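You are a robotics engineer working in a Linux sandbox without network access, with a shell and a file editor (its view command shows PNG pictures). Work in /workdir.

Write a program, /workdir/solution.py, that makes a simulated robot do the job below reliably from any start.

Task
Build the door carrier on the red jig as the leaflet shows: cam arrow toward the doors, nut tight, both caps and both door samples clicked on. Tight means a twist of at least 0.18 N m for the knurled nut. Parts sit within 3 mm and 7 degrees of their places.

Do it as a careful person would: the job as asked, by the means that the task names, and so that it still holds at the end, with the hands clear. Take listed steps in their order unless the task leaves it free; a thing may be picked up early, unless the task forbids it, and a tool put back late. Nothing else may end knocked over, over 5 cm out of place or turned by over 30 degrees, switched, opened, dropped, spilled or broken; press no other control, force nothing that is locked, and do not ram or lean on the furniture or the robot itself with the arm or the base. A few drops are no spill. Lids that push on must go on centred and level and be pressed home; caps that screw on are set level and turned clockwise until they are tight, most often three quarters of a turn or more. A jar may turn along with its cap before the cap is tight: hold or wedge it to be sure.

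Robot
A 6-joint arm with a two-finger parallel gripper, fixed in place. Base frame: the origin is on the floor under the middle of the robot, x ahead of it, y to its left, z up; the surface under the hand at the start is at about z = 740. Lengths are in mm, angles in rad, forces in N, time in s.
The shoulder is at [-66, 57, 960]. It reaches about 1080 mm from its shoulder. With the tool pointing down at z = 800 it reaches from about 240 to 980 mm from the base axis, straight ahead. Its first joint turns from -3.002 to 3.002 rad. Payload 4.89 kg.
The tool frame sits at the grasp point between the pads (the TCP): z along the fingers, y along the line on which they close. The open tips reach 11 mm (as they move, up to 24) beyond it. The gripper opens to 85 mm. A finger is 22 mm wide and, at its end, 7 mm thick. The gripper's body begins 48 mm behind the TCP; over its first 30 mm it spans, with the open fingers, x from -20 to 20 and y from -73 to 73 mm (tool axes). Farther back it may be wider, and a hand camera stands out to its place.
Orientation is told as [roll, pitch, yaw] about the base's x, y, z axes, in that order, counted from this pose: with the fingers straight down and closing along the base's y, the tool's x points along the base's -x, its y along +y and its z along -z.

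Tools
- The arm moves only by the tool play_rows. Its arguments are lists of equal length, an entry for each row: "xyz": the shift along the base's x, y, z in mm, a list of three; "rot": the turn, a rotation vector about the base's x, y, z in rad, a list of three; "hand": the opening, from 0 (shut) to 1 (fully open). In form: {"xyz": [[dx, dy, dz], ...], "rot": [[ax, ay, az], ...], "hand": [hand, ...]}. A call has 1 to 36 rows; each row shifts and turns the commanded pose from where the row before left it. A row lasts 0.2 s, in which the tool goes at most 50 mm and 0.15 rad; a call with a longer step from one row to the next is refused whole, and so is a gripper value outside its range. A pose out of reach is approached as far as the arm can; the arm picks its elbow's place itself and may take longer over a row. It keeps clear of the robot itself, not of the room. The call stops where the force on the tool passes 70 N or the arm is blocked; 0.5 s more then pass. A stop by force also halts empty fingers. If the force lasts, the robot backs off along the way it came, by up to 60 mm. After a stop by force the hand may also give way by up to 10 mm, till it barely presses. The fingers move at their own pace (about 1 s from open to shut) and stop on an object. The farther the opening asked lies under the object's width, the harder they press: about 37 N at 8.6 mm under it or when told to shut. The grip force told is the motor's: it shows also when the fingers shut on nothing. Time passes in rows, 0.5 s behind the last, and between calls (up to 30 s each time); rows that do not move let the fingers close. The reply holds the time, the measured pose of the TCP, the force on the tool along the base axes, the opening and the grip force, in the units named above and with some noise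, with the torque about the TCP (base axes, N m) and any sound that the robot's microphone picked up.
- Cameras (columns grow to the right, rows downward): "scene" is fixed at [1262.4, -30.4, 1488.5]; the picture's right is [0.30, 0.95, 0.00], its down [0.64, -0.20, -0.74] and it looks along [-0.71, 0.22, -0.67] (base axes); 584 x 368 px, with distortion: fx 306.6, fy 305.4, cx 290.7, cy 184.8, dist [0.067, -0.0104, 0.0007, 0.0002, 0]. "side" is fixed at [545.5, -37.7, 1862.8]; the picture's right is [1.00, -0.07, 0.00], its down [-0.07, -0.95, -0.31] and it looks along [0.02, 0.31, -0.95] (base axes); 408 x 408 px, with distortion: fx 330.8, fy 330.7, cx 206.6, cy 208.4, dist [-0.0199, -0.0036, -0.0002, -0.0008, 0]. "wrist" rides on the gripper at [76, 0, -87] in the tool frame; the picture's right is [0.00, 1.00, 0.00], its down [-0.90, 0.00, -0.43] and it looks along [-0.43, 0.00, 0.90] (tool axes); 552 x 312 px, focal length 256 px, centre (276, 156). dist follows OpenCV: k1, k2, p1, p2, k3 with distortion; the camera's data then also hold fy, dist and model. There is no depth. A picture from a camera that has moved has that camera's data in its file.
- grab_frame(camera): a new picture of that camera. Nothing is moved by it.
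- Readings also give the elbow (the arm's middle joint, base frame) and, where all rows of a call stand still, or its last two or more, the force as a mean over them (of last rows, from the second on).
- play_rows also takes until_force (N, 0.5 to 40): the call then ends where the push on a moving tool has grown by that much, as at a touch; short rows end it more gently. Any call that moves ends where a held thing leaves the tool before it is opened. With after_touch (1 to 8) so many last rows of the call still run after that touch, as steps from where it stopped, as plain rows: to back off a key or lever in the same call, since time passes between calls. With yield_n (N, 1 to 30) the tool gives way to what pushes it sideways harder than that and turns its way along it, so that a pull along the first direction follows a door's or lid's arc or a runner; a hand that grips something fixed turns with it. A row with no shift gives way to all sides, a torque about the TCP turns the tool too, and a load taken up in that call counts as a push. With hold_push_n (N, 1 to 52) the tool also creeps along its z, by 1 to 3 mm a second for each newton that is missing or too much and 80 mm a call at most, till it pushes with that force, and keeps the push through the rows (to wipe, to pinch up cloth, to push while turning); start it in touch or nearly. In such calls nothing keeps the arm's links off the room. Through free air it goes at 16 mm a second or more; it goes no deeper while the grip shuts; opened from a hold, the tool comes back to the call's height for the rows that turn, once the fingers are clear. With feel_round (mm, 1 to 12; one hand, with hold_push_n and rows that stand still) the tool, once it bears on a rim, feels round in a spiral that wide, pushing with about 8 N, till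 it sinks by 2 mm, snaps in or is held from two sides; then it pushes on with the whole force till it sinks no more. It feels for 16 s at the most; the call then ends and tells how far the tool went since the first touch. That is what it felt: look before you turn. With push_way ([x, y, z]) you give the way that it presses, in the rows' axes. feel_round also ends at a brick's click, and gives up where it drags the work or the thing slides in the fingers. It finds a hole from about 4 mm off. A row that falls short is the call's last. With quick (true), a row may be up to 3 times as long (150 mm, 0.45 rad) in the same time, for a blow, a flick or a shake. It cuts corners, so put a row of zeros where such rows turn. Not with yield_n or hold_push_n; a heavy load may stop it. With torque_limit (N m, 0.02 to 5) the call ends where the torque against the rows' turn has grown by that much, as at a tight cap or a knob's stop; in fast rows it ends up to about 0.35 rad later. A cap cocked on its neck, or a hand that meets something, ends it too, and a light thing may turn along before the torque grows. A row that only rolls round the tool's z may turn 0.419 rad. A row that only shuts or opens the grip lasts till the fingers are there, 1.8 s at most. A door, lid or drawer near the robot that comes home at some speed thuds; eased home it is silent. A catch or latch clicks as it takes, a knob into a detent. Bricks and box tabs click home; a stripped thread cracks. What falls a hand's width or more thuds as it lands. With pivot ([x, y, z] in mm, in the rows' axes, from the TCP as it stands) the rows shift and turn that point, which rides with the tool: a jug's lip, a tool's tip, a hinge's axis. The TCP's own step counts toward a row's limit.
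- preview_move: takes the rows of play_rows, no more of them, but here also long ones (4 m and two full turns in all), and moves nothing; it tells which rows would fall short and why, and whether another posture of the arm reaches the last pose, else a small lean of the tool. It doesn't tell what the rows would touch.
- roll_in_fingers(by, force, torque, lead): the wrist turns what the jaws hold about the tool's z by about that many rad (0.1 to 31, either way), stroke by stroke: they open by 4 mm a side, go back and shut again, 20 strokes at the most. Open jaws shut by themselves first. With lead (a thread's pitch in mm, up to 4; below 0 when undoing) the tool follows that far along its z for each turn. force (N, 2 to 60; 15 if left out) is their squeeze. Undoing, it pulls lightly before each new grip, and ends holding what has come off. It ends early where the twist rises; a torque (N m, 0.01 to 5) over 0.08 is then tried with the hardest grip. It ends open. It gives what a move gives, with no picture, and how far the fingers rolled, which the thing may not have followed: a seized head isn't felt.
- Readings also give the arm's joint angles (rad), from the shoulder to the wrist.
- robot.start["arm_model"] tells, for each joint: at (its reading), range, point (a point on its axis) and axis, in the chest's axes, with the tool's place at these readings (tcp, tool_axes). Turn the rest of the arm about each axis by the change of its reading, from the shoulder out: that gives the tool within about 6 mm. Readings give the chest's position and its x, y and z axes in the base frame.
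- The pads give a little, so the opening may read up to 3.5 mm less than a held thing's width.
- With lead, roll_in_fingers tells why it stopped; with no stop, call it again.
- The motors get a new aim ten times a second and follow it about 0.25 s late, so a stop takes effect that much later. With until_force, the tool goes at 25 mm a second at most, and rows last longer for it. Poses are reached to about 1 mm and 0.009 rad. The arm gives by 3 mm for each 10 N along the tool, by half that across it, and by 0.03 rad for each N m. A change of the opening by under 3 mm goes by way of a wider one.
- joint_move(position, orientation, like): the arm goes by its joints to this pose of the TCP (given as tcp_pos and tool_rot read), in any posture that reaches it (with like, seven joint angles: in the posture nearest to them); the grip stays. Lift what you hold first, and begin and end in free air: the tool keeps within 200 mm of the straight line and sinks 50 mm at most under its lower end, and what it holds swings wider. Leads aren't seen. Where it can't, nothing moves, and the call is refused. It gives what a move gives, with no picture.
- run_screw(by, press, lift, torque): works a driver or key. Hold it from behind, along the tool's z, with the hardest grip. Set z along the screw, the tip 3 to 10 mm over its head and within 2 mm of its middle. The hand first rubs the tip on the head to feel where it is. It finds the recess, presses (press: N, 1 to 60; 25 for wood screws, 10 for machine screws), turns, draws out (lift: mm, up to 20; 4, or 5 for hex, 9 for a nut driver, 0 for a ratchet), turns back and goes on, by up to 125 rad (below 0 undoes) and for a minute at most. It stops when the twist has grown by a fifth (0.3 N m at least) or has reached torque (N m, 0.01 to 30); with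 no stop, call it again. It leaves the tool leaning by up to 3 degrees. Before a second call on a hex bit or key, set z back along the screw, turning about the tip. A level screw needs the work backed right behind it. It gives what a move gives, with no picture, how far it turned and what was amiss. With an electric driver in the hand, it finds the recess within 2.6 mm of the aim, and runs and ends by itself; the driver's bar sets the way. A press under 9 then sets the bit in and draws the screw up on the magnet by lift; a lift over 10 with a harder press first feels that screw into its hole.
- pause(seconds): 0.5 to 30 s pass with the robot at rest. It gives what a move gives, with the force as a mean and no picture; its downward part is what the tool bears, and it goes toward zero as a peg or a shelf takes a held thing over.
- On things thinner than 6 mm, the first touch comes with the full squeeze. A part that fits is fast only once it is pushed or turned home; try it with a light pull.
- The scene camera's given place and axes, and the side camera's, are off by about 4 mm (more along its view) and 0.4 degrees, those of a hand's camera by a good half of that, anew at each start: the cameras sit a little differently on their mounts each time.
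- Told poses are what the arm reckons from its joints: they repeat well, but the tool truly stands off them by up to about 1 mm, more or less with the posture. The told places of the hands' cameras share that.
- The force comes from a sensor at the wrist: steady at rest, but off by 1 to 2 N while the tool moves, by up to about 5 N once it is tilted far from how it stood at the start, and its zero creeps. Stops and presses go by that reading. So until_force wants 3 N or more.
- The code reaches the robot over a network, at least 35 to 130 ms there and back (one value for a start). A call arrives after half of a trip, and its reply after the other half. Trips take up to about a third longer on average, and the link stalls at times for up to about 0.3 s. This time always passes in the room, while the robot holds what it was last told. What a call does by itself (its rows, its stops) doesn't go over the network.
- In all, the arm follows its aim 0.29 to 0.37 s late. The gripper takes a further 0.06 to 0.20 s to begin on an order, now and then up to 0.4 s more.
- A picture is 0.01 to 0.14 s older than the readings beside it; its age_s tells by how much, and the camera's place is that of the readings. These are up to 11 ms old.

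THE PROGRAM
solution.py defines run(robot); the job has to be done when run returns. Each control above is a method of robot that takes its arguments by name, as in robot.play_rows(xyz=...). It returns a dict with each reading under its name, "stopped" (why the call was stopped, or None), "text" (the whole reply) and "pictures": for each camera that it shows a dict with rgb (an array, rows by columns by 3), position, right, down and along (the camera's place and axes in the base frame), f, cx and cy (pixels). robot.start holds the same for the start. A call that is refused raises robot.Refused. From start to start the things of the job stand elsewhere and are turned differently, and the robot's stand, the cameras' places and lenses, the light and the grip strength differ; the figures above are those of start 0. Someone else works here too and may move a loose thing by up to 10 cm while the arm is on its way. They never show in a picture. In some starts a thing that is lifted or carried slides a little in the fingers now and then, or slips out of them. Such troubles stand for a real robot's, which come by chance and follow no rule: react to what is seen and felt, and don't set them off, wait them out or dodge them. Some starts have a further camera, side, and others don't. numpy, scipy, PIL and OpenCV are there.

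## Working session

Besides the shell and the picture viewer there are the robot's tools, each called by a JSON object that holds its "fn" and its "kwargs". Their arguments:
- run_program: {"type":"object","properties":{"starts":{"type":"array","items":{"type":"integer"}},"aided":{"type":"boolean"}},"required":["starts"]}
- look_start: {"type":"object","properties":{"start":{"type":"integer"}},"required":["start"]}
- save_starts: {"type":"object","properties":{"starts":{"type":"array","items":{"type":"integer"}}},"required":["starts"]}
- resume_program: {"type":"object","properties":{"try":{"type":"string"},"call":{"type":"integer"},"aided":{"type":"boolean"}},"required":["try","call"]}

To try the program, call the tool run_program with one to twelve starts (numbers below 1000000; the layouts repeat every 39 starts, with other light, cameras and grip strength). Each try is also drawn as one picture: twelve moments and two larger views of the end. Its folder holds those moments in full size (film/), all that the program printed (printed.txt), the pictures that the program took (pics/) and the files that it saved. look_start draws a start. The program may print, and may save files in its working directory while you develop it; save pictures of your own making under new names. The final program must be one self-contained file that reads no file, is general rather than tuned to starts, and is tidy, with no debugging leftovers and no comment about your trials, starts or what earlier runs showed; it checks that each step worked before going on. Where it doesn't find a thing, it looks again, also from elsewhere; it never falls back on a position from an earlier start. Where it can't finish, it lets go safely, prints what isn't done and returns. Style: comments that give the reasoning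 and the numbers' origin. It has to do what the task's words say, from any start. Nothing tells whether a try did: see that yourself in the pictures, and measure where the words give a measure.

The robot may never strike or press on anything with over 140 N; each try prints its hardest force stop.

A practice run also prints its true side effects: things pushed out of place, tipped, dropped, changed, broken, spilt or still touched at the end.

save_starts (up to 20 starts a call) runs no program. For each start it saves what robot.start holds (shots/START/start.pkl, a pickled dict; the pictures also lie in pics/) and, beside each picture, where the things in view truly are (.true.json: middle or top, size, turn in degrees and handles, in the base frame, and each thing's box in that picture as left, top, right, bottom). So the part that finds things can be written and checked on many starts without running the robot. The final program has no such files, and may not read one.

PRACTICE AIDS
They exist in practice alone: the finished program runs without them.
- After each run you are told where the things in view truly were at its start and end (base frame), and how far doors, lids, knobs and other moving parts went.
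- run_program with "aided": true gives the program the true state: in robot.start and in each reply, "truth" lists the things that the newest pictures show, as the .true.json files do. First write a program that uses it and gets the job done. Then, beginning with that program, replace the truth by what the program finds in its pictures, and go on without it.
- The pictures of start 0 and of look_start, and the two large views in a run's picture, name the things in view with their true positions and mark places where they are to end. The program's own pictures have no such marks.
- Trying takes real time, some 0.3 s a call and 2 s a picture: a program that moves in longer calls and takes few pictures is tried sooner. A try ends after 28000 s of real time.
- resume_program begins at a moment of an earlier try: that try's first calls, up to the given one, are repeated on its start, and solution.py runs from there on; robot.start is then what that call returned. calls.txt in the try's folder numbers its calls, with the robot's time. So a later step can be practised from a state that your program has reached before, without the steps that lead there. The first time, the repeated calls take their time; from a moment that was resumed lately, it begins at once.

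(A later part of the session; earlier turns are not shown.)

```bash
cd /workdir; cat src/a_geometry.py src/b_shapes.py
```

```text
import collections
import functools
import itertools

import cv2
import numpy as np
from scipy import ndimage
from scipy.spatial import ConvexHull
from scipy.spatial.distance import cdist
from scipy.spatial.transform import Rotation

cv2.setNumThreads(1)


# ======================================================================================
# Poses (4 x 4 matrices, mm) and shapes
# ======================================================================================

X, Y, Z = np.eye(3)
rad = np.radians


def unit(v):
    return v / np.maximum(np.linalg.norm(v, axis=-1, keepdims=True), 1e-9)


def pose(at=(0, 0, 0), turn=(0, 0, 0)):
    """A pose from a position and a rotation vector or matrix."""
    T = np.eye(4)
    turn = np.asarray(turn, float)
    T[:3, :3] = turn if turn.ndim == 2 else cv2.Rodrigues(turn)[0]
    T[:3, 3] = at
    return T


def flat(x, y, z, yaw=0.0):
    return pose((x, y, z), Z * yaw)


def inv(T):
    return pose(-T[:3, :3].T @ T[:3, 3], T[:3, :3].T)


def apply(T, points):
    return np.asarray(points, float) @ T[:3, :3].T + T[:3, 3]


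def shifted(T, by):
    return pose(T[:3, 3] + by, T[:3, :3])


def rotvec(R):
    return Rotation.from_matrix(R[:3, :3]).as_rotvec()


def yaw_of(T):
    return np.arctan2(T[1, 0], T[0, 0])


def tilt_of(T):
    return np.arccos(np.clip(T[2, 2], -1, 1))


def wrap(angle):
    return (angle + np.pi) % (2 * np.pi) - np.pi


def turn_between(a, b):
    """The shortest rotation (as a vector) that takes direction a to direction b."""
    axis = np.cross(a, b)
    if np.linalg.norm(axis) < 1e-6:
        axis = np.cross(a, X if abs(a[0]) < 0.9 else Y)
    return unit(axis) * np.arccos(np.clip(np.dot(a, b), -1, 1))


def disc(radius):
    """A round kernel for widening or narrowing masks and maps."""
    k = np.arange(-int(radius), int(radius) + 1)
    return (np.hypot(k, k[:, None]) <= radius + 0.3).astype(np.uint8)


def ring(outline, z):
    return np.c_[outline, np.full(len(outline), float(z))]


def circle(r, x=0.0, y=0.0, n=24):
    a = np.arange(n) * 2 * np.pi / n
    return np.c_[x + r * np.cos(a), y + r * np.sin(a)]


def rect(x0, x1, y0, y1):
    return np.array([(x0, y0), (x1, y0), (x1, y1), (x0, y1)], float)


def mirrored(right_half):
    half = np.array(right_half, float)
    return np.r_[half, half[::-1] * (-1, 1)]


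def prism(outline, z0, z1):
    """A convex solid is kept as its two end rings, corner by corner."""
    return np.array([ring(outline, z0), ring(outline, z1)])


def box(x0, x1, y0, y1, z0, z1):
    return prism(rect(x0, x1, y0, y1), z0, z1)


def faces(solid):
    """Outward normals and offsets of a solid's side faces, then of its two ends."""
    low, high = solid
    middle = solid.mean(axis=(0, 1))
    side = np.cross(np.roll(high, -1, 0) - low, high - np.roll(low, -1, 0))
    end = np.cross(low - low.mean(0), np.roll(low, -1, 0) - low.mean(0)).sum(0)
    normals = unit(np.r_[side, [end, end]])
    points = np.r_[low, [low[0], high[0]]]
    normals *= np.sign(((points - middle) * normals).sum(1))[:, None]
    return normals, (normals * points).sum(1)


def hidden(eye, points, normals, offsets):
    """Which points a convex solid hides from the eye (clipping of the lines of sight)."""
    room = offsets - 0.15 - points @ normals.T
    rate = (eye - points) @ normals.T
    t = room / np.where(np.abs(rate) < 1e-9, 1e-9, rate)
    enter = np.where(rate < 0, t, 0).max(1)
    leave = np.where(rate >= 0, t, 1).min(1)
    return enter < leave


class Shape:
    """Convex solids plus flat marks (hole rims, labels), sampled along their edges.

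    Solids in `bulk` hide things and stand in the way, but their edges are not matched.
    A mark is (closed outline, normal of the face it lies on).
    """

    def __init__(self, solids, marks=(), bulk=(), step=2.5):
        self.solids = list(solids) + list(bulk)
        self.faces = [faces(s) for s in self.solids]
        self.corners = np.concatenate([s.reshape(-1, 3) for s in self.solids])
        self.middle = (self.corners.min(0) + self.corners.max(0)) / 2
        self.radius = np.linalg.norm(self.corners - self.middle, axis=1).max()
        rows = [np.zeros((0, 12))]
        for k, (low, high) in enumerate(solids):
            normals, n, edges = self.faces[k][0], len(low), []
            for i in range(n):
                j = (i + 1) % n
                edges += [(low[i], low[j], normals[i], normals[n]),
                          (high[i], high[j], normals[i], normals[n + 1]),
                          (low[j], high[j], normals[i], normals[j])]
            samples = self._sample(edges, step)
            for other, (normals, offsets) in enumerate(self.faces):
                if other != k:  # a joint between two solids shows no edge
                    samples = samples[(samples[:, :3] @ normals.T - offsets).max(1) > 0.3]
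            rows.append(samples)
        unmarked = sum(map(len, rows))
        for outline, normal in marks:
            edges = [(a, b, normal, normal) for a, b in zip(outline, np.roll(outline, -1, 0))]
            rows.append(self._sample(edges, step / 2))
        self.points, self.along, self.side_a, self.side_b = np.split(np.concatenate(rows), 4, axis=1)
        self.marked = np.arange(len(self.points)) >= unmarked
        # Facets of a round side show an edge only where they form the outline.
        self.smooth = ((self.side_a * self.side_b).sum(1) > 0.9) & ~self.marked

    def skin(self):
        """Points on the surface, close enough that no finger fits between them."""
        step = 4.0 if self.radius < 60 else 6.0 if self.radius < 240 else 14.0
        return np.concatenate([self._skin(s, step) for s in self.solids])

    def centre(self):
        """The centre of mass, taking all solids to be equally dense."""
        pieces = []
        for solid in self.solids:
            corners = solid.reshape(-1, 3)
            pieces += [np.r_[face, [corners.mean(0)]] for face in corners[ConvexHull(corners).simplices]]
        return np.average(np.mean(pieces, 1), 0, np.abs(np.linalg.det(np.diff(pieces, axis=1))))

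    def ledges(self):
        """(height, outline) of the level top faces, 20 mm wide or more, on which a part can come to lie."""
        found = []
        for corners in (solid.reshape(-1, 3) for solid in self.solids):
            top = corners[corners[:, 2] > corners[:, 2].max() - 0.1].astype(np.float32)
            outline = cv2.convexHull(top[:, :2].copy())
            if min(cv2.minAreaRect(outline)[1]) > 20:
                found.append((float(top[0, 2]), outline))
        return found

    def lowest(self, T):
        return apply(T, self.corners)[:, 2].min()

    def lying(self, R, x, y, level):
        """The pose, turned by R, that touches the level and has its centre over (x, y)."""
        T = pose(turn=R[:3, :3]) @ pose(-self.centre)
        return shifted(T, (x, y, level - self.lowest(T)))

    @staticmethod
    def _sample(edges, step):
        rows = []
        for a, b, side_a, side_b in edges:
            n = max(1, round(np.linalg.norm(b - a) / step))
            points = a + np.outer((np.arange(n) + 0.5) / n, b - a)
            rows.append(np.c_[points, np.tile(np.r_[unit(b - a), side_a, side_b], (n, 1))])
        return np.concatenate(rows)

    @staticmethod
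    def _skin(solid, step):
        low, high = solid
        lines = []
        for t in np.linspace(0, 1, int(np.linalg.norm(high - low, axis=1).max() / step) + 2):
            loop = low + t * (high - low)
            middle = loop.mean(0)
            inward = int(np.linalg.norm(loop - middle, axis=1).max() / step) + 1 if t in (0, 1) else 1
            for k in range(inward):
                a = loop + (middle - loop) * k / inward
                for p, q in zip(a, np.roll(a, -1, 0)):
                    lines.append(np.linspace(p, q, int(np.linalg.norm(q - p) / step) + 1, endpoint=False))
        points = np.concatenate(lines)
        return points[np.unique(np.round(points * 1.5 / step), axis=0, return_index=True)[1]]

    def hides(self, T, eye, points):
        """Which points (base frame) this shape, standing at T, hides from the eye."""
        back = inv(T)
        eye, points = apply(back, eye), apply(back, points)
        sight = unit(points - eye)
        near = np.flatnonzero(np.linalg.norm(np.cross(self.middle - eye, sight), axis=1) < self.radius)
        out = np.zeros(len(points), bool)
        for normals, offsets in self.faces if len(near) else ():
            out[near] |= hidden(eye, points[near], normals, offsets)
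        return out

    def visible(self, T, eye):
        """Indices of the edge samples that can show from the eye."""
        sight = unit(apply(inv(T), eye) - self.points)
        a, b = (sight * self.side_a).sum(1), (sight * self.side_b).sum(1)
        index = np.flatnonzero(np.where(self.smooth, a * b < 0, np.maximum(a, b) > 0.05))
        return index[~self.hides(T, eye, apply(T, self.points[index]))]

    def depth_inside(self, points):
        """How deep points (own frame) lie inside the shape; below zero they are outside."""
        return np.max([(offsets[:, None] - normals @ points.T).min(0) for normals, offsets in self.faces], axis=0)


# ======================================================================================
# The things of the job. Sizes in mm, measured on close pictures from several sides.
# Each shape's origin lies on its underside, under the hole or pin that locates it.
# ======================================================================================

def rod(r, x, y, z0, z1):
    return prism(circle(r, x, y, 16), z0, z1)


def pin(x, y, z0, z1):
    """An 8 mm pin whose last 4 mm taper."""
    return [rod(4, x, y, z0, z1 - 4), np.array([ring(circle(4, x, y, 16), z1 - 4), ring(circle(2.6, x, y, 16), z1)])]


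def swept(profile, y0, y1):
    """A profile given in x and z, drawn out along y."""
    x, z = np.array(profile, float).T
    return np.array([np.c_[x, np.full(len(x), y), z] for y in (y0, y1)])


def rounded_box(x0, x1, y0, y1, z0, z1, r=2.5):
    """Rounded long edges count only where they form the outline, hence the fine facets."""
    a = rad([0, 22.5, 45, 67.5, 90])
    section = np.concatenate([np.c_[y + r * np.cos(a + k * np.pi / 2), z + r * np.sin(a + k * np.pi / 2)]
                              for k, (y, z) in enumerate([(y1 - r, z1 - r), (y0 + r, z1 - r),
                                                          (y0 + r, z0 + r), (y1 - r, z0 + r)])])
    return np.array([np.c_[np.full(len(section), x), section] for x in (x0, x1)])


def on_top(outline, z):
    return ring(outline, z), Z


def arm_seat(side):
    """An arm's place on the jig: on pins 40 and 70 mm from the stud, 45 degrees off the middle."""
    return flat(0, 0, 100, rad(-90 + 45 * side)) @ flat(40, 0, 0)


JIG_LABEL = box(-25.5, 25.5, -150.1, -131, 10.8, 10.9)


def jig_shape():
    """Origin: on the table under the stud; the doors come at -y, the dampers at +y."""
    solids = [prism(mirrored([(129.8, -165), (169.7, -110), (60.5, 64)]), 0, 10.9),
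              prism(mirrored([(44.8, -75.2), (74.7, -45.3), (74.7, 61.4)]), 92.6, 99.9),
              box(-6.8, 6.8, -6.8, 6.8, 99.9, 122.1), rod(4.75, 0, 0, 122.1, 138.5),
              box(-61.8, 61.8, 33.6, 55.8, 99.9, 108.4)]
    marks = [(JIG_LABEL[1], Z)]
    for side in (-1, 1):
        marks.append(on_top(rect(7.4 * side, 58.7 * side, 37.2, 52.1), 108.4))
        on_arm = pin(0, 0, -0.1, 17.1) + pin(30, 0, -0.1, 17.1) + [
            box(120.6, 138.2, -24.6, 24.6, -89.1, -22.5),
            box(120.6, 138.2, 18.6, 24.6, -22.5, -16), box(120.6, 138.2, -24.6, -18.6, -22.5, -16)]
        solids += [apply(arm_seat(side), s) for s in on_arm]
    return Shape(solids, marks, bulk=[rod(22, 0, 0, 10.9, 92.6)], step=4)


def board_shape(side):
    """side is +1 for the right board and -1 for the left, its mirror image."""
    fittings = [box(-97, -61, 11, 59, 12, 44), box(-97, -61, -129, -78, 12, 22), rod(3, -6.5, -30.5, 12, 18)]
    fittings += [box(x, x + 7, y, y + 16, 12, 33) for x in (53.5, 79) for y in (41, 133)]
    return Shape([box(-115, 115, -165, 165, 0, 12)], bulk=[s * (side, 1, 1) for s in fittings], step=6)


def holder_shape(side):
    """The socket opens toward +x; the side block of the right holder lies at -y."""
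    mouth = np.array([(61.2, -11.1, 3.5), (61.2, 11.1, 3.5), (61.2, 11.1, 19.6), (61.2, -11.1, 19.6)])
    return Shape([rounded_box(-20.2, 61.2, -15.9, 15.9, 0, 27),
                  rounded_box(4, 59, -28.9, -15.9, 2.5, 23.2) * (1, side, 1)],
                 [on_top(circle(3.8), 27), on_top(circle(7, 45), 27), on_top(rect(14, 19.9, -8.4, 8.4), 27),
                  on_top(rect(23, 28.9, -8.4, 8.4), 27), (mouth, X)])


def door_shape():
    """The panel's back lies at y = 0; the tongue points along +y, its middle at z = 86.5."""
    taper = np.array([[(-w, y, 86.5 - h), (w, y, 86.5 - h), (w, y, 86.5 + h), (-w, y, 86.5 + h)]
                      for w, y, h in ((10.25, 43.7, 7.5), (6.05, 50.1, 3.5))])
    plate = swept([(31.5, 95.3), (-31.5, 95.3), (-31.5, 70), (-24, 62), (24, 62), (31.5, 70)], 0, 4.6)
    knob = swept(circle(10, 0, 49, 12), -35.5, -17.8)
    return Shape([box(-59.9, 59.9, -17.8, 0, 0, 99.8), plate, box(-12.5, 12.5, 4.6, 24.5, 75.5, 97.8),
                  box(-10.25, 10.25, 24.5, 43.7, 79, 94), taper], bulk=[knob], step=3)


def cam_shape():
    """A disc drawn out to a nose along +x, which carries the arrow."""
    a = rad(np.linspace(53.5, 306.5, 27))
    outline = np.r_[28 * np.c_[np.cos(a), np.sin(a)], [(41.2, -1.6), (41.2, 1.6)]]
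    return Shape([prism(outline, 0, 12)], [on_top(rect(-7.3, 7.3, -7.3, 7.3), 12),
                                           on_top([(21.7, -7.5), (38, 0), (21.7, 7.5)], 12)])


def washer_shape(r, height, hole):
    return Shape([prism(circle(r, n=32), 0, height)],
                 [on_top(circle(hole), height), (ring(circle(hole), 0), -Z)])


LEAFLET_SLOPE = pose((0, 0, 5), X * rad(60.2))  # an A3 sheet that leans back by 30 degrees
SHAPES = {
    "jig": jig_shape(),
    "left board": board_shape(-1),
    "right board": board_shape(1),
    "leaflet": Shape([apply(LEAFLET_SLOPE, box(-210, 210, 0, 297, -2, 0))],
                     bulk=[np.array([[(x, 2, 0), (x, 205, 0), (x, 125, 215)] for x in (-214, 214)], float)], step=8),
    "arm": Shape([box(-20.5, 48.2, -18, 18, 0, 12.5),
                  swept([(48.2, 0), (110.4, -22), (110.4, -9.5), (48.2, 12.5)], -18, 18),
                  box(110.4, 203.4, -18, 18, -22, -9.5), box(200.3, 203.4, -18, 18, -9.5, 11.8),
                  *pin(182, 0, -9.5, 36.4)],
                 [on_top(circle(4.4), 12.5), on_top(circle(4.4, 30), 12.5),  # the holes, then the two bends
                  on_top([(48.2, -13), (48.2, 13)], 12.5), on_top([(110.4, -13), (110.4, 13)], -9.5)], step=3),
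    "left holder": holder_shape(-1),
    "right holder": holder_shape(1),
    "door": door_shape(),
    "damper": Shape([box(-25, 25, -6.9, 6.9, 0, 17.8),
                     np.array([np.c_[np.full(16, x), circle(1.9, 0, 4.8, 16)] for x in (25, 38)])], step=2),
    "cam": cam_shape(),
    "nut": washer_shape(16.5, 14.7, 5.4),
    "bush": washer_shape(12.8, 7.7, 4.5),
    "cap": Shape([prism(circle(9.9, n=32), 0, 12.8),
                  np.array([ring(circle(9.9, n=32), 12.8), ring(circle(9.1, n=32), 13.8)])],
                 [(ring(circle(4.3), 0), -Z)]),
}
PARTS = {"arm": 2, "door": 2, "left holder": 1, "right holder": 1, "cam": 1, "nut": 1, "damper": 2, "bush": 2, "cap": 2}
BOARDS = ("left board", "right board")
SIDES = {1: "right", -1: "left"}
ROUND = ("nut", "bush", "cap")  # any turn about their own z is as good as another
TWO_FACED = ("nut", "bush")  # and these are the same upside down
COLOUR_OF = {**dict.fromkeys(SHAPES, "grey"), "jig": "red", "left board": "wood", "right board": "wood",
             "leaflet": "white", "damper": "blue", "bush": "brass", "cam": "dark", "cap": "dark"}


@functools.lru_cache(None)
def rests(kind):
    """The turns (upright first) in which a part lies still: tipping it by 13 degrees lifts it."""
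    shape, ups = SHAPES[kind], [Z]
    if shape.radius > 150:
        return [np.eye(4)]
    for up in -ConvexHull(shape.corners).equations[:, :3]:
        tipped = apply(pose(turn=turn_between(Z, up)), unit(ring(circle(np.tan(rad(13))), 1)))
        heights = ((shape.centre - shape.corners) @ np.r_[[up], tipped].T).max(0)
        like = [np.cos(np.arccos(u[2]) - np.arccos(np.clip(up[2], -1, 1))) if kind in ROUND else u @ up for u in ups]
        if heights[0] < heights[1:].min() + 0.06 and max(like) < np.cos(rad(15)) and (up[2] > -0.9 or kind not in TWO_FACED):
            ups.append(unit(up))
    return [pose(turn=turn_between(up, Z)) for up in ups]


# The hand. Its camera sits in the tool frame as the robot's description gives it.
HAND_CAMERA = pose((75.6, 0, -87), np.array([(0, 1, 0), (-0.9027, 0, -0.4303), (-0.4303, 0, 0.9027)]).T)
FULL_OPENING = 85.0


def tip_reach(opening):
    """How far the tips stand beyond the TCP: they ride on links of 57 mm (11 open, 24 shut)."""
    return np.sqrt(57.05 ** 2 - (opening / 2 - 5.2) ** 2) - 32.6


@functools.lru_cache(None)
def finger_shape(opening):
    """What the fingers hide in the hand camera's picture, with a millimetre to spare."""
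    h, tip = opening / 2, tip_reach(opening)
    one = [box(-12, 12, h - 1, h + 8, tip - 38, tip + 1), box(-10, 10, h + 7, h + 15, tip - 38, tip - 4),
           box(-16, 16, h - 1, h + 20, tip - 58, tip - 36), box(-15, 15, h + 15, h + 36, tip - 56, tip - 37),
           np.array([ring(rect(-15, 15, h + 15, h + 36), tip - 45), ring(rect(-15, 15, 45, 75), -70)])]
    return Shape([], bulk=one + [s * (1, -1, 1) for s in one])


def hand_boxes(opening, shut=None):
    """Boxes (low and high corners, y >= 0 half) round the hand while it shuts down to `shut`."""
    shut = opening if shut is None else shut
    h, inner, high, low = opening / 2, shut / 2, tip_reach(opening), tip_reach(shut)
    return np.array([
        [(-11, inner, high - 8), (11, h + 7.5, low)],  # tips
        [(-11, inner, high - 38), (11, h + 14, low - 6)],  # fingers
        [(-16, inner, high - 58), (16, h + 32, low - 36)],  # knuckles
        [(-19, -9, -50), (19, min(h + 44, 74), low - 52)],  # links
        [(-30, -9, -90), (30, 46, -50)], [(-19, -9, -90), (19, 74, -48)],  # body
        [(-43, -9, -290), (43, 45, -85)],  # flange and wrist
        [(40, -9, -130), (108, 20, -72)], [(-60, -9, -128), (-30, 25, -76)],  # camera, cable box
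    ], float)


@functools.lru_cache(None)
def hand_skin(opening, shut):
    """Points on those boxes, 12 mm apart and up to the flange."""
    points = []
    for low, high in hand_boxes(opening, shut):
        low = np.maximum(low, (-200, 0, -200))
        grid = np.meshgrid(*[np.linspace(a, b, int((b - a) / 12) + 2) for a, b in zip(low, high)])
        grid = np.stack(grid, -1).reshape(-1, 3)
        points.append(grid[((grid == low) | (grid == high)).any(1)])
    points = np.concatenate(points)
    return np.r_[points, points * (1, -1, 1)]
```

```bash
cd /workdir; cat src/c_vision.py
```

```text
# ======================================================================================
# Pictures, and fitting a shape's edges to them
# ======================================================================================

# Colours as (log red/green, log blue/green), counted from the table's own blue, which takes
# out the light's and the camera's cast. Shadows leave these alone. Black and white are "grey".
COLOURS = {"table": [(0, 0)], "wood": [(0.33, -0.45)], "red": [(0.58, -0.16), (0.9, -0.2)],
           "blue": [(-0.16, 0.23)], "brass": [(0.38, -0.85)], "grey": [(0.18, -0.16)],
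           "robot": [(-0.17, 0.03)]}


def chroma(rgb):
    logs = np.log(cv2.GaussianBlur(rgb.astype(np.float32), (0, 0), 0.7) + 8)
    return logs[..., ::2] - logs[..., 1:2]


class Camera:
    """What all pictures of one camera share: the correction of its told pose, and its cast."""

    def __init__(self):
        self.mount = np.eye(4)
        self.cast = np.array([-0.13, 0.07])  # the table in neutral light

    def learn_cast(self, seen):
        """Take the table's colour from chroma samples, of which most are the table's."""
        self.cast = np.median(seen, axis=0)
        for _ in range(4):
            off = np.linalg.norm(seen - self.cast, axis=1)
            self.cast = np.median(seen[off < off.min() + 0.07], axis=0)


class View:
    """One picture with the pose of its camera (x right, y down, z along the view)."""

    def __init__(self, picture, camera=None, opening=None):
        self.f, self.centre = picture["f"], np.array([picture["cx"], picture["cy"]])
        rgb = np.ascontiguousarray(picture["rgb"])
        if "dist" in picture:
            lens = np.array([[self.f, 0, picture["cx"]], [0, picture["fy"], picture["cy"]], [0, 0, 1]])
            ideal = np.array([[self.f, 0, picture["cx"]], [0, self.f, picture["cy"]], [0, 0, 1]])
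            rgb = cv2.undistort(rgb, lens, np.array(picture["dist"], float), None, ideal)
        self.rgb, self.camera = rgb, camera or Camera()
        axes = Rotation.from_matrix(np.array([picture[k] for k in ("right", "down", "along")]).T)
        self.told = pose(picture["position"], axes.as_matrix())
        self.screens = []  # (shape, pose) of what stands before everything else
        if opening is not None:
            self.screens.append((finger_shape(round(opening)), self.told @ inv(HAND_CAMERA)))

    def levels(self):
        return self.rgb.astype(np.float32)

    def tones(self):
        """For each of the COLOURS, and for "white" and "dark", how well each pixel matches it (0 to 1)."""
        seen = chroma(self.rgb) - self.camera.cast.astype(np.float32)
        far = np.array([np.min([np.hypot(seen[..., 0] - a, seen[..., 1] - b) for a, b in spots], axis=0)
                        for spots in COLOURS.values()])
        share = np.exp((far.min(0) - far) / 0.025)
        tones = dict(zip(COLOURS, (share / share.sum(0)).astype(np.float16)))
        light = self.rgb.mean(2)
        tones["white"] = tones["grey"] * (light > 1.25 * np.average(light, weights=tones["table"] + 1e-4))
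        tones["dark"] = tones["grey"] - tones["white"]
        return tones

    def grain(self):
        """Two maps of the edges: their strength (0 to 1) times cos and sin of twice their normal's angle."""
        smooth = cv2.GaussianBlur(self.levels, (0, 0), 1)
        dy, dx = np.gradient(smooth, axis=(0, 1))
        xx, yy, xy = ((a * b).sum(2) for a, b in ((dx, dx), (dy, dy), (dx, dy)))
        return np.array([xx - yy, 2 * xy]) / (xx + yy + (0.045 * (smooth.mean(2) + 25)) ** 2)

    @property
    def T(self):
        return self.told @ self.camera.mount

    @property
    def eye(self):
        return self.T[:3, 3]

    def project(self, points):
        q = apply(inv(self.T), points)
        return self.centre + self.f * q[..., :2] / np.maximum(q[..., 2:], 1.0)

    def trace(self, shape, T, index):
        """Where these edge samples of a shape at T show, and their normals in the picture."""
        points = apply(T, shape.points[index])
        pixels = self.project(points)
        tangent = unit(self.project(points + 0.2 * shape.along[index] @ T[:3, :3].T) - pixels)
        return pixels, tangent[:, ::-1] * (1, -1)

    def rays(self, pixels):
        p = (np.asarray(pixels, float) - self.centre) / self.f
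        return np.concatenate([p, np.ones_like(p[..., :1])], -1) @ self.T[:3, :3].T

    def on_level(self, pixels, z):
        rays = self.rays(pixels)
        return self.eye + rays * (z - self.eye[2]) / np.minimum(rays[..., 2:], -1e-3)

    def inside(self, pixels, margin=2.0):
        size = np.array(self.rgb.shape[1::-1])
        return ((pixels > margin) & (pixels < size - 1 - margin)).all(-1)

    def sees(self, points, others=()):
        """Which points lie in the picture, behind neither the hand nor the other things."""
        seen = self.inside(self.project(points))
        for shape, T in [*self.screens, *others]:
            if seen.any():
                seen[seen] = ~shape.hides(T, self.eye, points[seen])
        return seen

    def colours(self, pixels):
        p = np.asarray(pixels, np.float32)
        grid = p.reshape(-1, p.shape[-2] if p.ndim > 2 else 1, 2)
        out = cv2.remap(self.levels, grid, None, cv2.INTER_LINEAR, borderMode=cv2.BORDER_REPLICATE)
        return out.reshape(*p.shape[:-1], 3)

    def tone_at(self, colour, points):
        x, y = np.rint(self.project(points)).astype(int).T
        rows, columns = self.rgb.shape[:2]
        return self.tones[colour][y.clip(0, rows - 1), x.clip(0, columns - 1)].astype(float)

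    def mask(self, solids, T):
        """The pixels that these solids of a thing at T cover."""
        corners = [apply(T, solid.reshape(-1, 3)) for solid in solids]
        return painted(self.rgb.shape[:2], [self.project(c) for c in corners if ((c - self.eye) @ self.T[:3, 2]).max() > 5])


def painted(size, point_sets):
    """A mask of the convex hulls of some sets of (column, row) points."""
    out = np.zeros(size, np.uint8)
    for points in point_sets:
        hull = cv2.convexHull(np.clip(points, -2e4, 2e4).astype(np.float32))
        cv2.fillConvexPoly(out, np.round(hull * 8).astype(np.int32), 1, shift=3)
    return out


class Edges:
    """A shape's visible edge samples in one view, with the contrast along their normals."""

    STEP = 0.5  # px between the entries of a profile

    def __init__(self, view, shape, T, others, reach):
        index = shape.visible(T, view.eye)
        self.index = index = index[view.sees(apply(T, shape.points[index]), others)]
        self.count = len(index)
        if not self.count:
            return
        self.points = points = apply(T, shape.points[index])
        self.pixels, self.normal = view.trace(shape, T, index)
        tangent = self.normal[:, ::-1] * (-1, 1)
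        # pixels along the normal for each mm that a point moves
        q = apply(inv(view.T), points)
        self.gain = (np.c_[self.normal, -(self.normal * q[:, :2]).sum(1) / q[:, 2]]
                     * view.f / q[:, 2:]) @ view.T[:3, :3].T
        self.offsets = np.arange(-np.ceil(reach), np.ceil(reach) + 0.01, self.STEP)
        s = np.r_[self.offsets[0] - [1, 0.5], self.offsets, self.offsets[-1] + [0.5, 1]]
        line = self.pixels[:, None] + s[:, None] * self.normal[:, None]
        left, mid, right = view.colours([line + k * tangent[:, None] for k in (-1, 0, 1)])
        strip = (left + mid + right) / 3
        across = np.linalg.norm(strip[:, 4:] - strip[:, :-4], axis=2)
        along = np.linalg.norm(ndimage.uniform_filter1d(left - right, 3, axis=1)[:, 2:-2], axis=2)
        self.slope = across
        # Contrast against the local brightness; edges that cross the sample's do not count.
        contrast = np.maximum(across - 0.6 * along, 0) / (strip[:, 2:-2].mean(2) + 25)
        peak = across >= ndimage.maximum_filter1d(across, 5, axis=1)
        peak[:, [0, -1]] = False
        self.strength = peak * contrast ** 2 / (contrast ** 2 + 0.12 ** 2)

    def jacobian(self, origin, axes):
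        """Pixels per mm of shift and per rad of turn about `origin`, along the given axes."""
        return np.c_[self.gain @ axes, np.cross(self.points - origin, self.gain) @ axes]

    def spread(self, width):
        """Profiles in which a peak also counts, for less, up to `width` px beside it."""
        out = self.strength.copy()
        for k in range(1, int(width / self.STEP) + 1):
            fade = 1 - (k * self.STEP / (width + self.STEP)) ** 2
            out[:, k:] = np.maximum(out[:, k:], fade * self.strength[:, :-k])
            out[:, :-k] = np.maximum(out[:, :-k], fade * self.strength[:, k:])
        return out

    def match(self, width):
        """Offset (px) and weight of the best peak near each sample."""
        vote = self.strength / (1 + (self.offsets / width) ** 2) ** 2
        best = np.clip(vote.argmax(1), 1, len(self.offsets) - 2)
        row = np.arange(self.count)
        a, b, c = (self.slope[row, best + k] for k in (-1, 0, 1))
        fine = np.clip(0.5 * (a - c) / np.minimum(a - 2 * b + c, -1e-3), -1, 1)
        return self.offsets[best] + fine * self.STEP, vote[row, best]


class Fit:
    def __init__(self, T, score, count):
        self.T, self.score, self.count = T, score, count


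def nudged(T, delta, origin, axes):
    return pose(origin + axes @ delta[:3], axes @ delta[3:]) @ shifted(T, -origin)


def fit(shape, T, views, sigma, others=(), axes=None, pivot=None, search=True):
    """The pose near T at which the shape's edges lie best on those of the pictures.

    sigma: how far T may be off (three mm, three rad; 0 keeps that freedom fixed), along
    `axes` and about `pivot` (a point of the shape). A coarse vote over many poses comes
    first, so that a neighbouring edge does not catch the fit; least squares follow.
    The score is the share of the visible edges that was found.
    """
    sigma = np.asarray(sigma, float)
    axes = np.eye(3) if axes is None else axes
    pivot = shape.middle if pivot is None else np.asarray(pivot, float)
    dice = np.random.default_rng(0)
    moved = np.zeros(6)

    def edges(reach):
        found = [Edges(v, shape, T, others, reach) for v in views]
        return [e for e in found if e.count]

    doubt = sigma
    while search:
        scale = max(v.f / np.linalg.norm(v.eye - apply(T, pivot)) for v in views)
        reach = 2.5 * scale * np.hypot(doubt[:3].max(), doubt[3:].max() * shape.radius * 0.7)
        if reach < 3:
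            break
        found = edges(min(reach, 40) + 2)
        if not found:
            break
        trials = np.r_[np.zeros((1, 6)), dice.normal(size=(1200, 6))]
        votes = np.zeros(len(trials))
        for e in found:
            some = np.unique(np.linspace(0, e.count - 1, 160).astype(int))
            table = np.pad(e.spread(max(1.0, reach / 6))[some], ((0, 0), (1, 1)))
            shift = e.jacobian(apply(T, pivot), axes)[some] @ (trials * doubt).T
            column = np.clip(np.rint((shift - e.offsets[0]) / e.STEP) + 1, 0, table.shape[1] - 1).astype(int)
            votes += np.take_along_axis(table, column, 1).mean(0) * e.count
        far = (((moved + trials * doubt) / np.maximum(sigma, 1e-9)) ** 2).sum(1)
        best = trials[np.argmax(votes / sum(e.count for e in found) - 0.004 * far)] * doubt
        T, moved, doubt = nudged(T, best, apply(T, pivot), axes), moved + best, doubt / 3
    score = count = 0
    for width in (2.0, 1.5, 1.0, 1.0):
        found = edges(4)
        count = sum(e.count for e in found)
        if count < 8:
            return Fit(T, 0.0, count)
        J = np.concatenate([e.jacobian(apply(T, pivot), axes) for e in found]) * sigma
        offset, weight = np.concatenate([e.match(width) for e in found], axis=1)
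        score = np.concatenate([e.match(1.5)[1] for e in found]).mean()
        # The samples of an edge err alike (bevels, glints), so a view counts for 25 samples of 1 px at most.
        weight /= np.concatenate([np.full(e.count, 1 + e.count / 25) for e in found])
        step = np.linalg.solve((J.T * weight) @ J + np.eye(6),
                               J.T @ (weight * offset) - moved / np.maximum(sigma, 1e-9)) * sigma
        T, moved = nudged(T, step, apply(T, pivot), axes), moved + step
    return Fit(T, score, count)


def calibrate(shape, T, views):
    """Correct the hand camera's mount on a shape seen from several sides.

    Returns the shape's pose. Each view may be off by a little on its own, as the arm's
    reckoning differs with its posture.
    """
    # how far off the mount (3 mm, 0.3 degrees), the level shape and the single views may be
    sigma = np.r_[[2.5] * 3, [0.005] * 3, 8, 8, 0.4, 0.001, 0.001, 0.05, [0.3] * (3 * len(views))]
    moved = np.r_[np.zeros(12), *[(fit(shape, T, [v], [4, 4, 3, 0, 0, 0]).T - T)[:3, 3] for v in views]]
    for width in (3, 3, 2.5, 2, 1.5, 1.2, 1, 1):
        normal, pull = np.eye(len(sigma)), -moved / sigma
        for k, view in enumerate(views):
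            own = slice(12 + 3 * k, 15 + 3 * k)
            edges = Edges(view, shape, shifted(T, moved[own]), (), 2 * width + 2)
            if edges.count:
                offset, weight = edges.match(width)
                J = np.zeros((edges.count, len(sigma)))
                J[:, :6] = -edges.jacobian(view.eye, view.T[:3, :3])
                J[:, 6:12], J[:, own] = edges.jacobian(T[:3, 3], np.eye(3)), edges.gain
                J *= sigma
                normal, pull = normal + (J.T * weight) @ J, pull + J.T @ (weight * offset)
        step = np.linalg.solve(normal, pull) * sigma
        views[0].camera.mount = views[0].camera.mount @ pose(step[:3], step[3:6])
        T, moved = nudged(T, step[6:12], T[:3, 3], np.eye(3)), moved + step
    return T
```

```bash
cd /workdir; cat src/g_grasp.py
```

```text
# ======================================================================================
# Choosing how to hold a part
# ======================================================================================

def holder_handles(side):
    return [(Y, 44.8, [(28, -6.5 * side, 14), (40, -6.5 * side, 14), (16, -6.5 * side, 14)], 0),
            (Z, 27.0, [(25, 0, 13.5), (25, -8 * side, 13.5), (25, 8 * side, 13.5)], 0)]


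# Opposite faces to grip: closing axis, width, points between them (the best first), and a
# cost for a poorer hold. A door is held by its panel: fingers on its block would meet the
# holder before the click. A damper's highest point serves where it lies against a board's edge.
HANDLES = {
    "arm": [(Y, 36.0, [(90, 0, -8.5), (64, 0, 0.7), (125, 0, -15.7), (150, 0, -15.7), (36, 0, 6.2), (10, 0, 6.2)], 0),
            (unit(np.array([22, 0, 62.2])), 11.8, [(90, 0, -8.5), (90, 10, -8.5), (90, -10, -8.5)], 0)],
    "left holder": holder_handles(-1),
    "right holder": holder_handles(1),
    "door": [(Y, 22.4, [(25.5, -6.6, 88), (-25.5, -6.6, 88)], 0), (X, 25.0, [(0, 15, 86.5)], 1),
             (Y, 17.8, [(47, -8.9, 88), (-47, -8.9, 88), (48, -8.9, 50), (-48, -8.9, 50), (0, -8.9, 12)], 0)],
    "damper": [(Y, 14.0, [(0, 0, 13), (0, 0, 9), (12, 0, 13), (-12, 0, 13), (0, 0, 15.4)], 0), (Z, 18.0, [(0, 0, 9)], 0),
               (X, 50.0, [(0, 3.5, 13.5), (0, -3.5, 13.5), (0, 0, 15.4)], 0.5)],
    "cam": [(flat(0, 0, 0, rad(turn))[:3, 1], 56.0, [(0, 0, 6), (0, 0, 8)], 0) for turn in (0, 18, -18, 36.5, -36.5)]
           + [(Z, 12.0, [(-18, 0, 6), (0, 18, 6), (0, -18, 6)], 0), (X, 69.2, [(6.6, 0, 6), (6.6, 0, 8)], 2)],
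    "nut": [(Y, 33.0, [(0, 0, 7.5), (0, 0, 10)], 0)],
    "bush": [(Y, 26.0, [(0, 0, 4), (0, 0, 5.3)], 0)],
    "cap": [(Y, 20.0, [(0, 0, 7), (0, 0, 9.5)], 0)],
}
STAND_OFF = 45.0  # mm back along the fingers, where the hand looks once more
PUSH_GAP, PUSH_OPENING = 7.0, 55.0  # where the fingers come down to push the jig; they fit between its arms


class Grasp:
    """The tool's pose G in the part's frame. `depth`: how far the tips reach past the point."""

    def __init__(self, kind, R, width, point, depth, offset=0.0, cost=0.0):
        self.kind, self.width, self.point = kind, width, point
        self.G = pose(point + R @ (offset, 0, depth - tip_reach(width)), R)
        self.fingers = apply(self.G, [(x, side * (width / 2 + y), tip_reach(width) - up) for x in (-11, 0, 11)
                                      for y, up in ((0, 0), (10, 0), (16.5, 6)) for side in SIDES])  # tips and shoulders
        self.cost = cost + 2.5 / depth + (offset / 9) ** 2

    def clear(self):
        """Whether the hand gets there and shuts without meeting the rest of the part."""
        shape = SHAPES[self.kind]
        points = np.abs(apply(inv(self.G), np.r_[shape.skin, shape.points]) + (0, 0, 500)) - (0, 0, 500)
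        return not any(((points[:, 0] < max(-low[0], high[0]) + 1) & (points[:, 1] > low[1]) & (points[:, 1] < high[1] + 1)
                        & (points[:, 2] < high[2] + 1)).any() for low, high in hand_boxes(self.width + 12, self.width + 1.6))


@functools.lru_cache(None)
def grasps(kind, step):
    """For each way of turning the tool round the part, the grasps with that turn, best first."""
    groups = []
    for closing, width, points, cost in HANDLES[kind]:
        first = unit(np.cross(closing, np.cross(closing, Z if abs(closing[2]) < 0.9 else Y)))
        for angle, sign in itertools.product(rad(np.arange(0, 360, step)), (1, -1)):
            approach = apply(pose(turn=closing * angle), first)
            R = np.array([np.cross(sign * closing, approach), sign * closing, approach]).T
            groups.append(sorted((Grasp(kind, R, width, np.array(point, float), depth, offset, cost + 0.4 * rank)
                                  for rank, point in enumerate(points) for depth in (2, 2.7, 3.5, 5, 8, 10)
                                  for offset in (0, 4, -4, 8, -8)), key=lambda g: g.cost))
    return groups


def lean_of(T):
    return np.arccos(np.clip(-T[2, 2], -1, 1))


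def gap_between(shape, T, other):
    """About how far a shape at T is from another thing; below zero they overlap."""
    points = np.r_[shape.corners, shape.skin[::3]]
    return -other.shape.depth_inside(apply(inv(other.T) @ T, points)).max()


def spins(kind, T, step=15):
    return [T @ flat(0, 0, 0, a) for a in rad(np.arange(0, 360 if kind in ROUND else 1, step))]


@functools.lru_cache(None)
def comes_to_rest(kind, up):
    """Which direction of a part points up in the end, if it is let go with `up` pointing up."""
    shape, up = SHAPES[kind], unit(np.array(up))
    for _ in range(60):
        near = np.r_[[up], apply(pose(turn=turn_between(Z, up)), unit(ring(circle(0.05, n=12), 1)))]
        heights = ((shape.centre - shape.corners) @ near.T).max(0)
        if heights.min() > heights[0] - 0.05:
            break
        up = near[heights.argmin()]
    return up


class Visit:
    """How the hand gets to a pose and away: how wide it opens, and the free pose it starts from."""

    def __init__(self, cost, T, opening, outside):
        self.cost, self.T, self.opening, self.outside = cost, T, opening, outside


Plan = collections.namedtuple("Plan", "cost thing grasp pick place")


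class Planner:
    """Chooses the grasp for a part, so that it suits both where it lies and where it is to go."""

    def __init__(self, hand):
        self.hand, self.world, self.kinematics = hand, hand.world, hand.kinematics

    def visit(self, thing, T, width, margins):
        """The best Visit to the tool pose T, opening by one of the margins on each side, or None."""
        def gap(shift, enough):
            return self.world.clearance(shifted(T, shift), boxes, [thing], enough)

        if not self.kinematics.reaches(T, 2):
            return None
        back, best = -T[:3, 2], None
        for k, margin in enumerate(margins):
            opening = min(width + 2 * margin, FULL_OPENING)
            boxes = hand_boxes(opening, width)
            if best and best.cost < 0.5 * k or gap(0 * Z, 1) < 0.5:
                continue
            beside = min(gap(shift + 4 * Z, 4) for shift in (0 * Z, 15 * back, 30 * back))
            for far in (STAND_OFF, 110) if beside > 0.5 else ():
                if (self.kinematics.reaches(shifted(T, far * back), 2) and self.kinematics.reaches(shifted(T, far * back + 25 * Z))
                        and min(gap(far * back + up * Z, 4) for up in (0, 40, 90)) > 3):
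                    cost = 0.5 * k + 0.5 * (4 - beside) + (far > STAND_OFF)
                    if not best or cost < best.cost:
                        best = Visit(cost, T, opening, shifted(T, far * back))
                    break
        return best

    def choose(self, thing, turns, place, thorough=False):
        """The cheapest Plan, or None. If a quick search finds none, a thorough one follows.

        turns(G): the cost of ending with the tool turned so in the part's frame, None if it can't.
        place(grasp): the Visit at the far end, or None.
        """
        step, most_turns, most_tries, margins = (7.5, 1600, 12, (6.5, 3.5, 2.5)) if thorough else (15, 260, 4, (6.5, 3.5))
        floor = max(thing.shape.lowest(thing.T), self.world.table)
        now = self.kinematics.lean_and_spin(self.hand.aim)[3]
        options, placed = [], {}
        around = [t for t in self.world.things if t is not thing and gap_between(thing.shape, thing.T, t) < 40]

        def fitting(T, group):
            """Those grasps whose fingers keep off the ground and the neighbours."""
            points = apply(T, np.concatenate([grasp.fingers for grasp in group]))
            free = points[:, 2] > floor + 1
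            for other in around:
                free[free] = other.shape.depth_inside(apply(inv(other.T), points[free])) < -0.5
            return itertools.compress(group, free.reshape(len(group), -1).all(1))

        for group in grasps(thing.kind, step):
            ends = [(T, T @ group[0].G) for T in spins(thing.kind, thing.T, step)]
            ends = [(T, A) for T, A in ends if lean_of(A) < rad(64) and self.kinematics.reaches(A, -8 - thing.shape.radius / 2)]
            far_cost = turns(group[0].G) if ends else None
            for T, A in ends if far_cost is not None else ():
                cost = far_cost + 2.2 * lean_of(A) ** 2 + 0.08 * abs(self.kinematics.lean_and_spin(A)[3] - now)
                cost += 3 * any(np.linalg.norm(rotvec(A @ inv(B))) < rad(20) for B in thing.shunned)
                options.append((cost, T, group))
        best = None
        for cost, T, group in sorted(options, key=lambda o: o[0])[:most_turns]:
            if best and cost + group[0].cost > best.cost:
                continue
            tried, hopeless = 0, []
            for grasp in fitting(T, group):
                A = T @ grasp.G
                if tried == most_tries or best and cost + grasp.cost > best.cost:
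                    break
                if (placed.get(grasp, True) is None or tuple(grasp.point) in hopeless or not grasp.clear
                        or not self.kinematics.reaches(A, 2)):
                    continue
                gap = self.world.clearance(A, hand_boxes(grasp.width + 2 * margins[-1], grasp.width), [thing], 1)
                if gap < -10:  # more than another depth or offset would gain
                    hopeless.append(tuple(grasp.point))
                if gap > 0.5 and grasp not in placed:
                    placed[grasp] = place(grasp)
                tried += placed.get(grasp, True) is not None
                pick = gap > 0.5 and placed[grasp] and self.visit(thing, A, grasp.width, margins)
                if pick and (not best or cost + grasp.cost + pick.cost + placed[grasp].cost < best.cost):
                    best = Plan(cost + grasp.cost + pick.cost + placed[grasp].cost, thing, grasp, pick, placed[grasp])
        return best if best or thorough else self.choose(thing, turns, place, True)

    def seat_visit(self, thing, step, G, width):
        """The best Visit that puts the part, held as G says, into its seat. Sets .seat on it."""
        best, foot = None, self.kinematics.foot
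        ways = [(S, S @ G) for S in spins(thing.kind, step.seat(), 22.5)]
        ways = [(S, B, 0.1 * abs(self.kinematics.solve(B)[2])) for S, B in ways
                if self.kinematics.reaches(shifted(B, -step.way() * (step.entry + 22)))]
        for S, B, cost in sorted(ways, key=lambda w: w[2]):
            visit = self.visit(thing, B, width, (4, 2.5)) if not best or cost < best.cost else None
            if visit and (not best or visit.cost + cost < best.cost):
                best, visit.cost, visit.seat = visit, visit.cost + cost, S
        return best

    def direct(self, thing, step):
        """A grasp that takes the part straight to its seat."""
        def turns(G):
            lean = lean_of(G)
            reached = lean < rad(47) and any(self.kinematics.reaches(S @ G, -8) for S in spins(thing.kind, step.seat(), 45))
            return 4 * lean ** 2 if reached else None

        def place(grasp):
            if grasp.fingers[:, 2].min() >= step.floor:
                return self.seat_visit(thing, step, grasp.G, grasp.width)
        return self.choose(thing, turns, place)

    def free_spots(self, thing):
        """Other places on the table, roomy, in easy reach and away from the walls, the best first."""
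        world = self.world
        free = (world.heights([0], [thing], world.reserved)[0] <= world.table) & (world.top > 0)
        room = world.CELL * cv2.distanceTransform(ndimage.binary_opening(free, disc(3)).astype(np.uint8), cv2.DIST_L2, 5)
        xy = world.CORNER + world.CELL * np.argwhere(room > thing.shape.radius + 12)
        out, away = (np.linalg.norm(xy - place[:2], axis=1) for place in (self.kinematics.foot, thing.middle))
        rating = (np.minimum(room[world.cells(xy)], thing.shape.radius + 85) - 0.05 * away - 40 * (away < 50)
                  - np.maximum(np.abs(out - 600) - 170, 0) - 0.3 * np.maximum(170 - world.room[world.cells(xy)], 0))
        spots = []
        while len(spots) < 5 and len(xy):
            spots.append(xy[rating.argmax()])
            far = np.linalg.norm(xy - spots[-1], axis=1) > 90
            xy, rating = xy[far], rating[far]
        return spots

    def tipping(self, kind, G):
        """(cost, lean) at which to let go of a part, so that it comes to lie as upright as can be."""
        options, heavy = [], 2.5 * max(1, SHAPES[kind].radius / 30) ** 2  # a large part falls harder
        for lean in rad(np.arange(-52.5, 53, 7.5)):
            up = (G @ inv(pose(turn=Y * lean) @ pose(turn=DOWN)))[:3, 2]
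            end = comes_to_rest(kind, tuple(up.round(3)))
            fall = turn_between(end, up)
            farther = apply(pose(turn=unit(fall) * rad(10)), up)  # it must still get there from 10 degrees farther off
            stable = any(rest[2, :3] @ end > 0.99 or kind in ROUND and abs(np.arcsin(rest[2, 2]) - np.arcsin(end[2])) < 0.14
                         for rest in rests(kind)) or kind in TWO_FACED and end[2] < -0.99
            if stable and (np.linalg.norm(fall) < rad(8) or comes_to_rest(kind, tuple(farther.round(3))) @ end > 0.95):
                left = np.arccos(np.clip(abs(end[2]) if kind in TWO_FACED else end[2], -1, 1))
                options.append((6 * max(left - 0.2, 0) + heavy * fall @ fall + 2 * lean ** 2, lean))
        return min(options, default=(None, None))

    def lies_handy(self, thing, T):
        """Whether a part let go at T, should it end on its side, can be gripped again from its own top."""
        up = T[:3, :3] @ comes_to_rest(thing.kind, tuple(T[2, :3].round(3)))
        top = apply(pose(turn=turn_between(up, Z)), T[:3, 2])
        leaning = flat(*apply(T, thing.shape.centre), np.arctan2(-top[1], -top[0])) @ pose(turn=-Y * rad(45))
        tools = [leaning @ pose(Z * (thing.shape.radius / 2 + 28), DOWN) @ flat(0, 0, 0, spin) for spin in (0, np.pi)]
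        return abs(top[2]) > 0.8 or any(
            self.kinematics.reaches(A, 25) and self.world.clearance(A, hand_boxes(60), [thing], 4) > 3 for A in tools)

    def table_visit(self, thing, G, width, lean, spots):
        """The best Visit that lays the part, held as G says, on a free spot."""
        best = None
        for k, (x, y) in enumerate(spots):
            for yaw in rad(np.arange(0, 360, 30)):
                R = flat(0, 0, 0, yaw) @ pose(turn=Y * lean) @ pose(turn=DOWN) @ inv(G)
                B = thing.shape.lying(R, x, y, self.world.table) @ G
                lacking = self.world.table + 1 - apply(B, [(11, 0, tip_reach(width)), (-11, 0, tip_reach(width))])[:, 2].min()
                cost = 0.15 * k + 0.1 * abs(self.kinematics.solve(B)[2]) + 0.3 * max(lacking, 0)
                if lacking < 4 and (not best or cost < best.cost):
                    visit = self.visit(thing, shifted(B, Z * max(lacking, 0)), width, (5,))
                    cost += 3 * (visit is None or not self.lies_handy(thing, B @ inv(G)))
                    if visit and (not best or visit.cost + cost < best.cost):
                        best, visit.cost = visit, visit.cost + cost
            if best and best.cost < 0.15 * k + 0.6:
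                break
        return best

    def by_way_of_table(self, thing):
        """A grasp that lays the part down elsewhere, more upright than it is if it isn't."""
        spots = self.free_spots(thing)
        tipping = functools.lru_cache(None)(lambda R: self.tipping(thing.kind, pose(turn=np.reshape(R, (3, 3)))))

        def place(grasp):
            return self.table_visit(thing, grasp.G, grasp.width, tipping(tuple(grasp.G[:3, :3].flat))[1], spots)
        return self.choose(thing, lambda G: tipping(tuple(G[:3, :3].flat))[0], place)

    def pick_cost(self, thing, among):
        """How hard the part would be to pick up at all, if only these other things stood about."""
        present, self.world.things = self.world.things, among
        plan = self.choose(thing, lambda G: 0.0, lambda grasp: Visit(0.0, None, None, None))
        self.world.things = present
        return plan.cost if plan else np.inf

    def blockers(self, thing):
        """Loose neighbours without which the part could be picked up, the most hindering first."""
        near = [t for t in self.world.loose() if t is not thing and gap_between(thing.shape, thing.T, t) < 2.5 * t.shape.radius + 30]
        costs = [self.pick_cost(thing, [t for t in self.world.things if t is not other]) for other in near]
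        return [near[k] for k in np.argsort(costs) if costs[k] < np.inf]

    def walled_in(self, thing, steps, T):
        """Whether a loose part would be in the way, or hard to get at, by the time that it is due.

        T is where the jig will stand, `steps` are those still to do.
        """
        due = max(k for k, step in enumerate(steps) if step.kind == thing.kind)
        jig = self.world.all("jig")[0]
        future = [Thing("jig", T)] + [Thing(s.kind, T @ s.on_jig) for s in steps[:due] if s.kind != thing.kind]
        future += [Thing(t.kind, T @ inv(jig.T) @ t.T) for t in self.world.things if t.built]
        gap = min(gap_between(thing.shape, thing.T, t) for t in future)
        if gap > 100:
            return False
        left = [t for t in self.world.things if t.kind in (*BOARDS, "leaflet")]
        left += self.world.loose(*[s.kind for s in steps[due:]])
        cost = self.pick_cost(thing, left + future)
        return gap < 5 and T is not jig.T or cost > 3 and cost > 2 + min(self.pick_cost(thing, self.world.things), 1e3)

    def crowding(self, steps, T):
        """How badly the parts at the arms' ends would lack room or reach, with the jig at T."""
        cost = 0.0
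        for step in steps:
            if np.linalg.norm(step.on_jig[:2, 3]) > 100:
                shape, S = SHAPES[step.kind], T @ step.on_jig
                start = S @ pose(-step.along * (step.entry + 6))
                cost += max(0, *[7 - gap_between(shape, at, t) for at in (S, start) for t in self.world.all("leaflet", *BOARDS)])
                turns = sorted((group[0].G for group in grasps(step.kind, 15)), key=lean_of)
                lean = next((lean_of(G) for G in turns if lean_of(G) < rad(47) for spun in spins(step.kind, S, 45)
                             if all(self.kinematics.reaches(shifted(spun @ G, by), 4) for by in (0 * Z, (start - S)[:3, 3] + 30 * Z))), np.pi)
                cost += 12 * max(lean - rad(16), 0)
        return cost

    def push(self, steps):
        """The shift of the jig that gives the steps room, if the first needs any, and the hand's pose for it.

        The fingers push side by side on the front edge of the jig's plate, either side of its
        centre of mass, so that it slides backward without turning.
        """
        world, jig, boxes = self.world, self.world.all("jig")[0], hand_boxes(PUSH_OPENING)
        if self.crowding(steps[:1], jig.T) < 1:
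            return None
        starts = []
        for lean, yaw in itertools.product(rad([0, -10, -20, 10]), rad([-90, 90])):
            A = pose(turn=X * lean) @ flat(0, 0, 0, yaw) @ pose(turn=DOWN)
            tips = apply(A, [(x, 0, tip_reach(PUSH_OPENING)) for x in (-11, 11)])
            A = jig.T @ shifted(A, (0, -75.2 - PUSH_GAP - tips[:, 1].max(), 88 - tips[:, 2].min()))
            if all(self.kinematics.reaches(B, 2) and world.clearance(B, boxes) > 1.5 for B in (A, shifted(A, 50 * Z))):
                starts.append(A)
        best, least = None, self.crowding(steps, jig.T) - 0.5
        for distance in range(15, 110, 15) if starts else ():
            shift = distance * jig.T[:3, 1]
            T = shifted(jig.T, shift)
            if (min(gap_between(jig.shape, T, t) for t in world.all("leaflet", *BOARDS)) < 4
                    or world.top[world.cells(apply(T, jig.shape.solids[0][0]))].min() < 0):
                break
            cost = self.crowding(steps, T) + distance / 30
            if cost < least:
                best, least = (shift, starts[0]), cost
        return best
```

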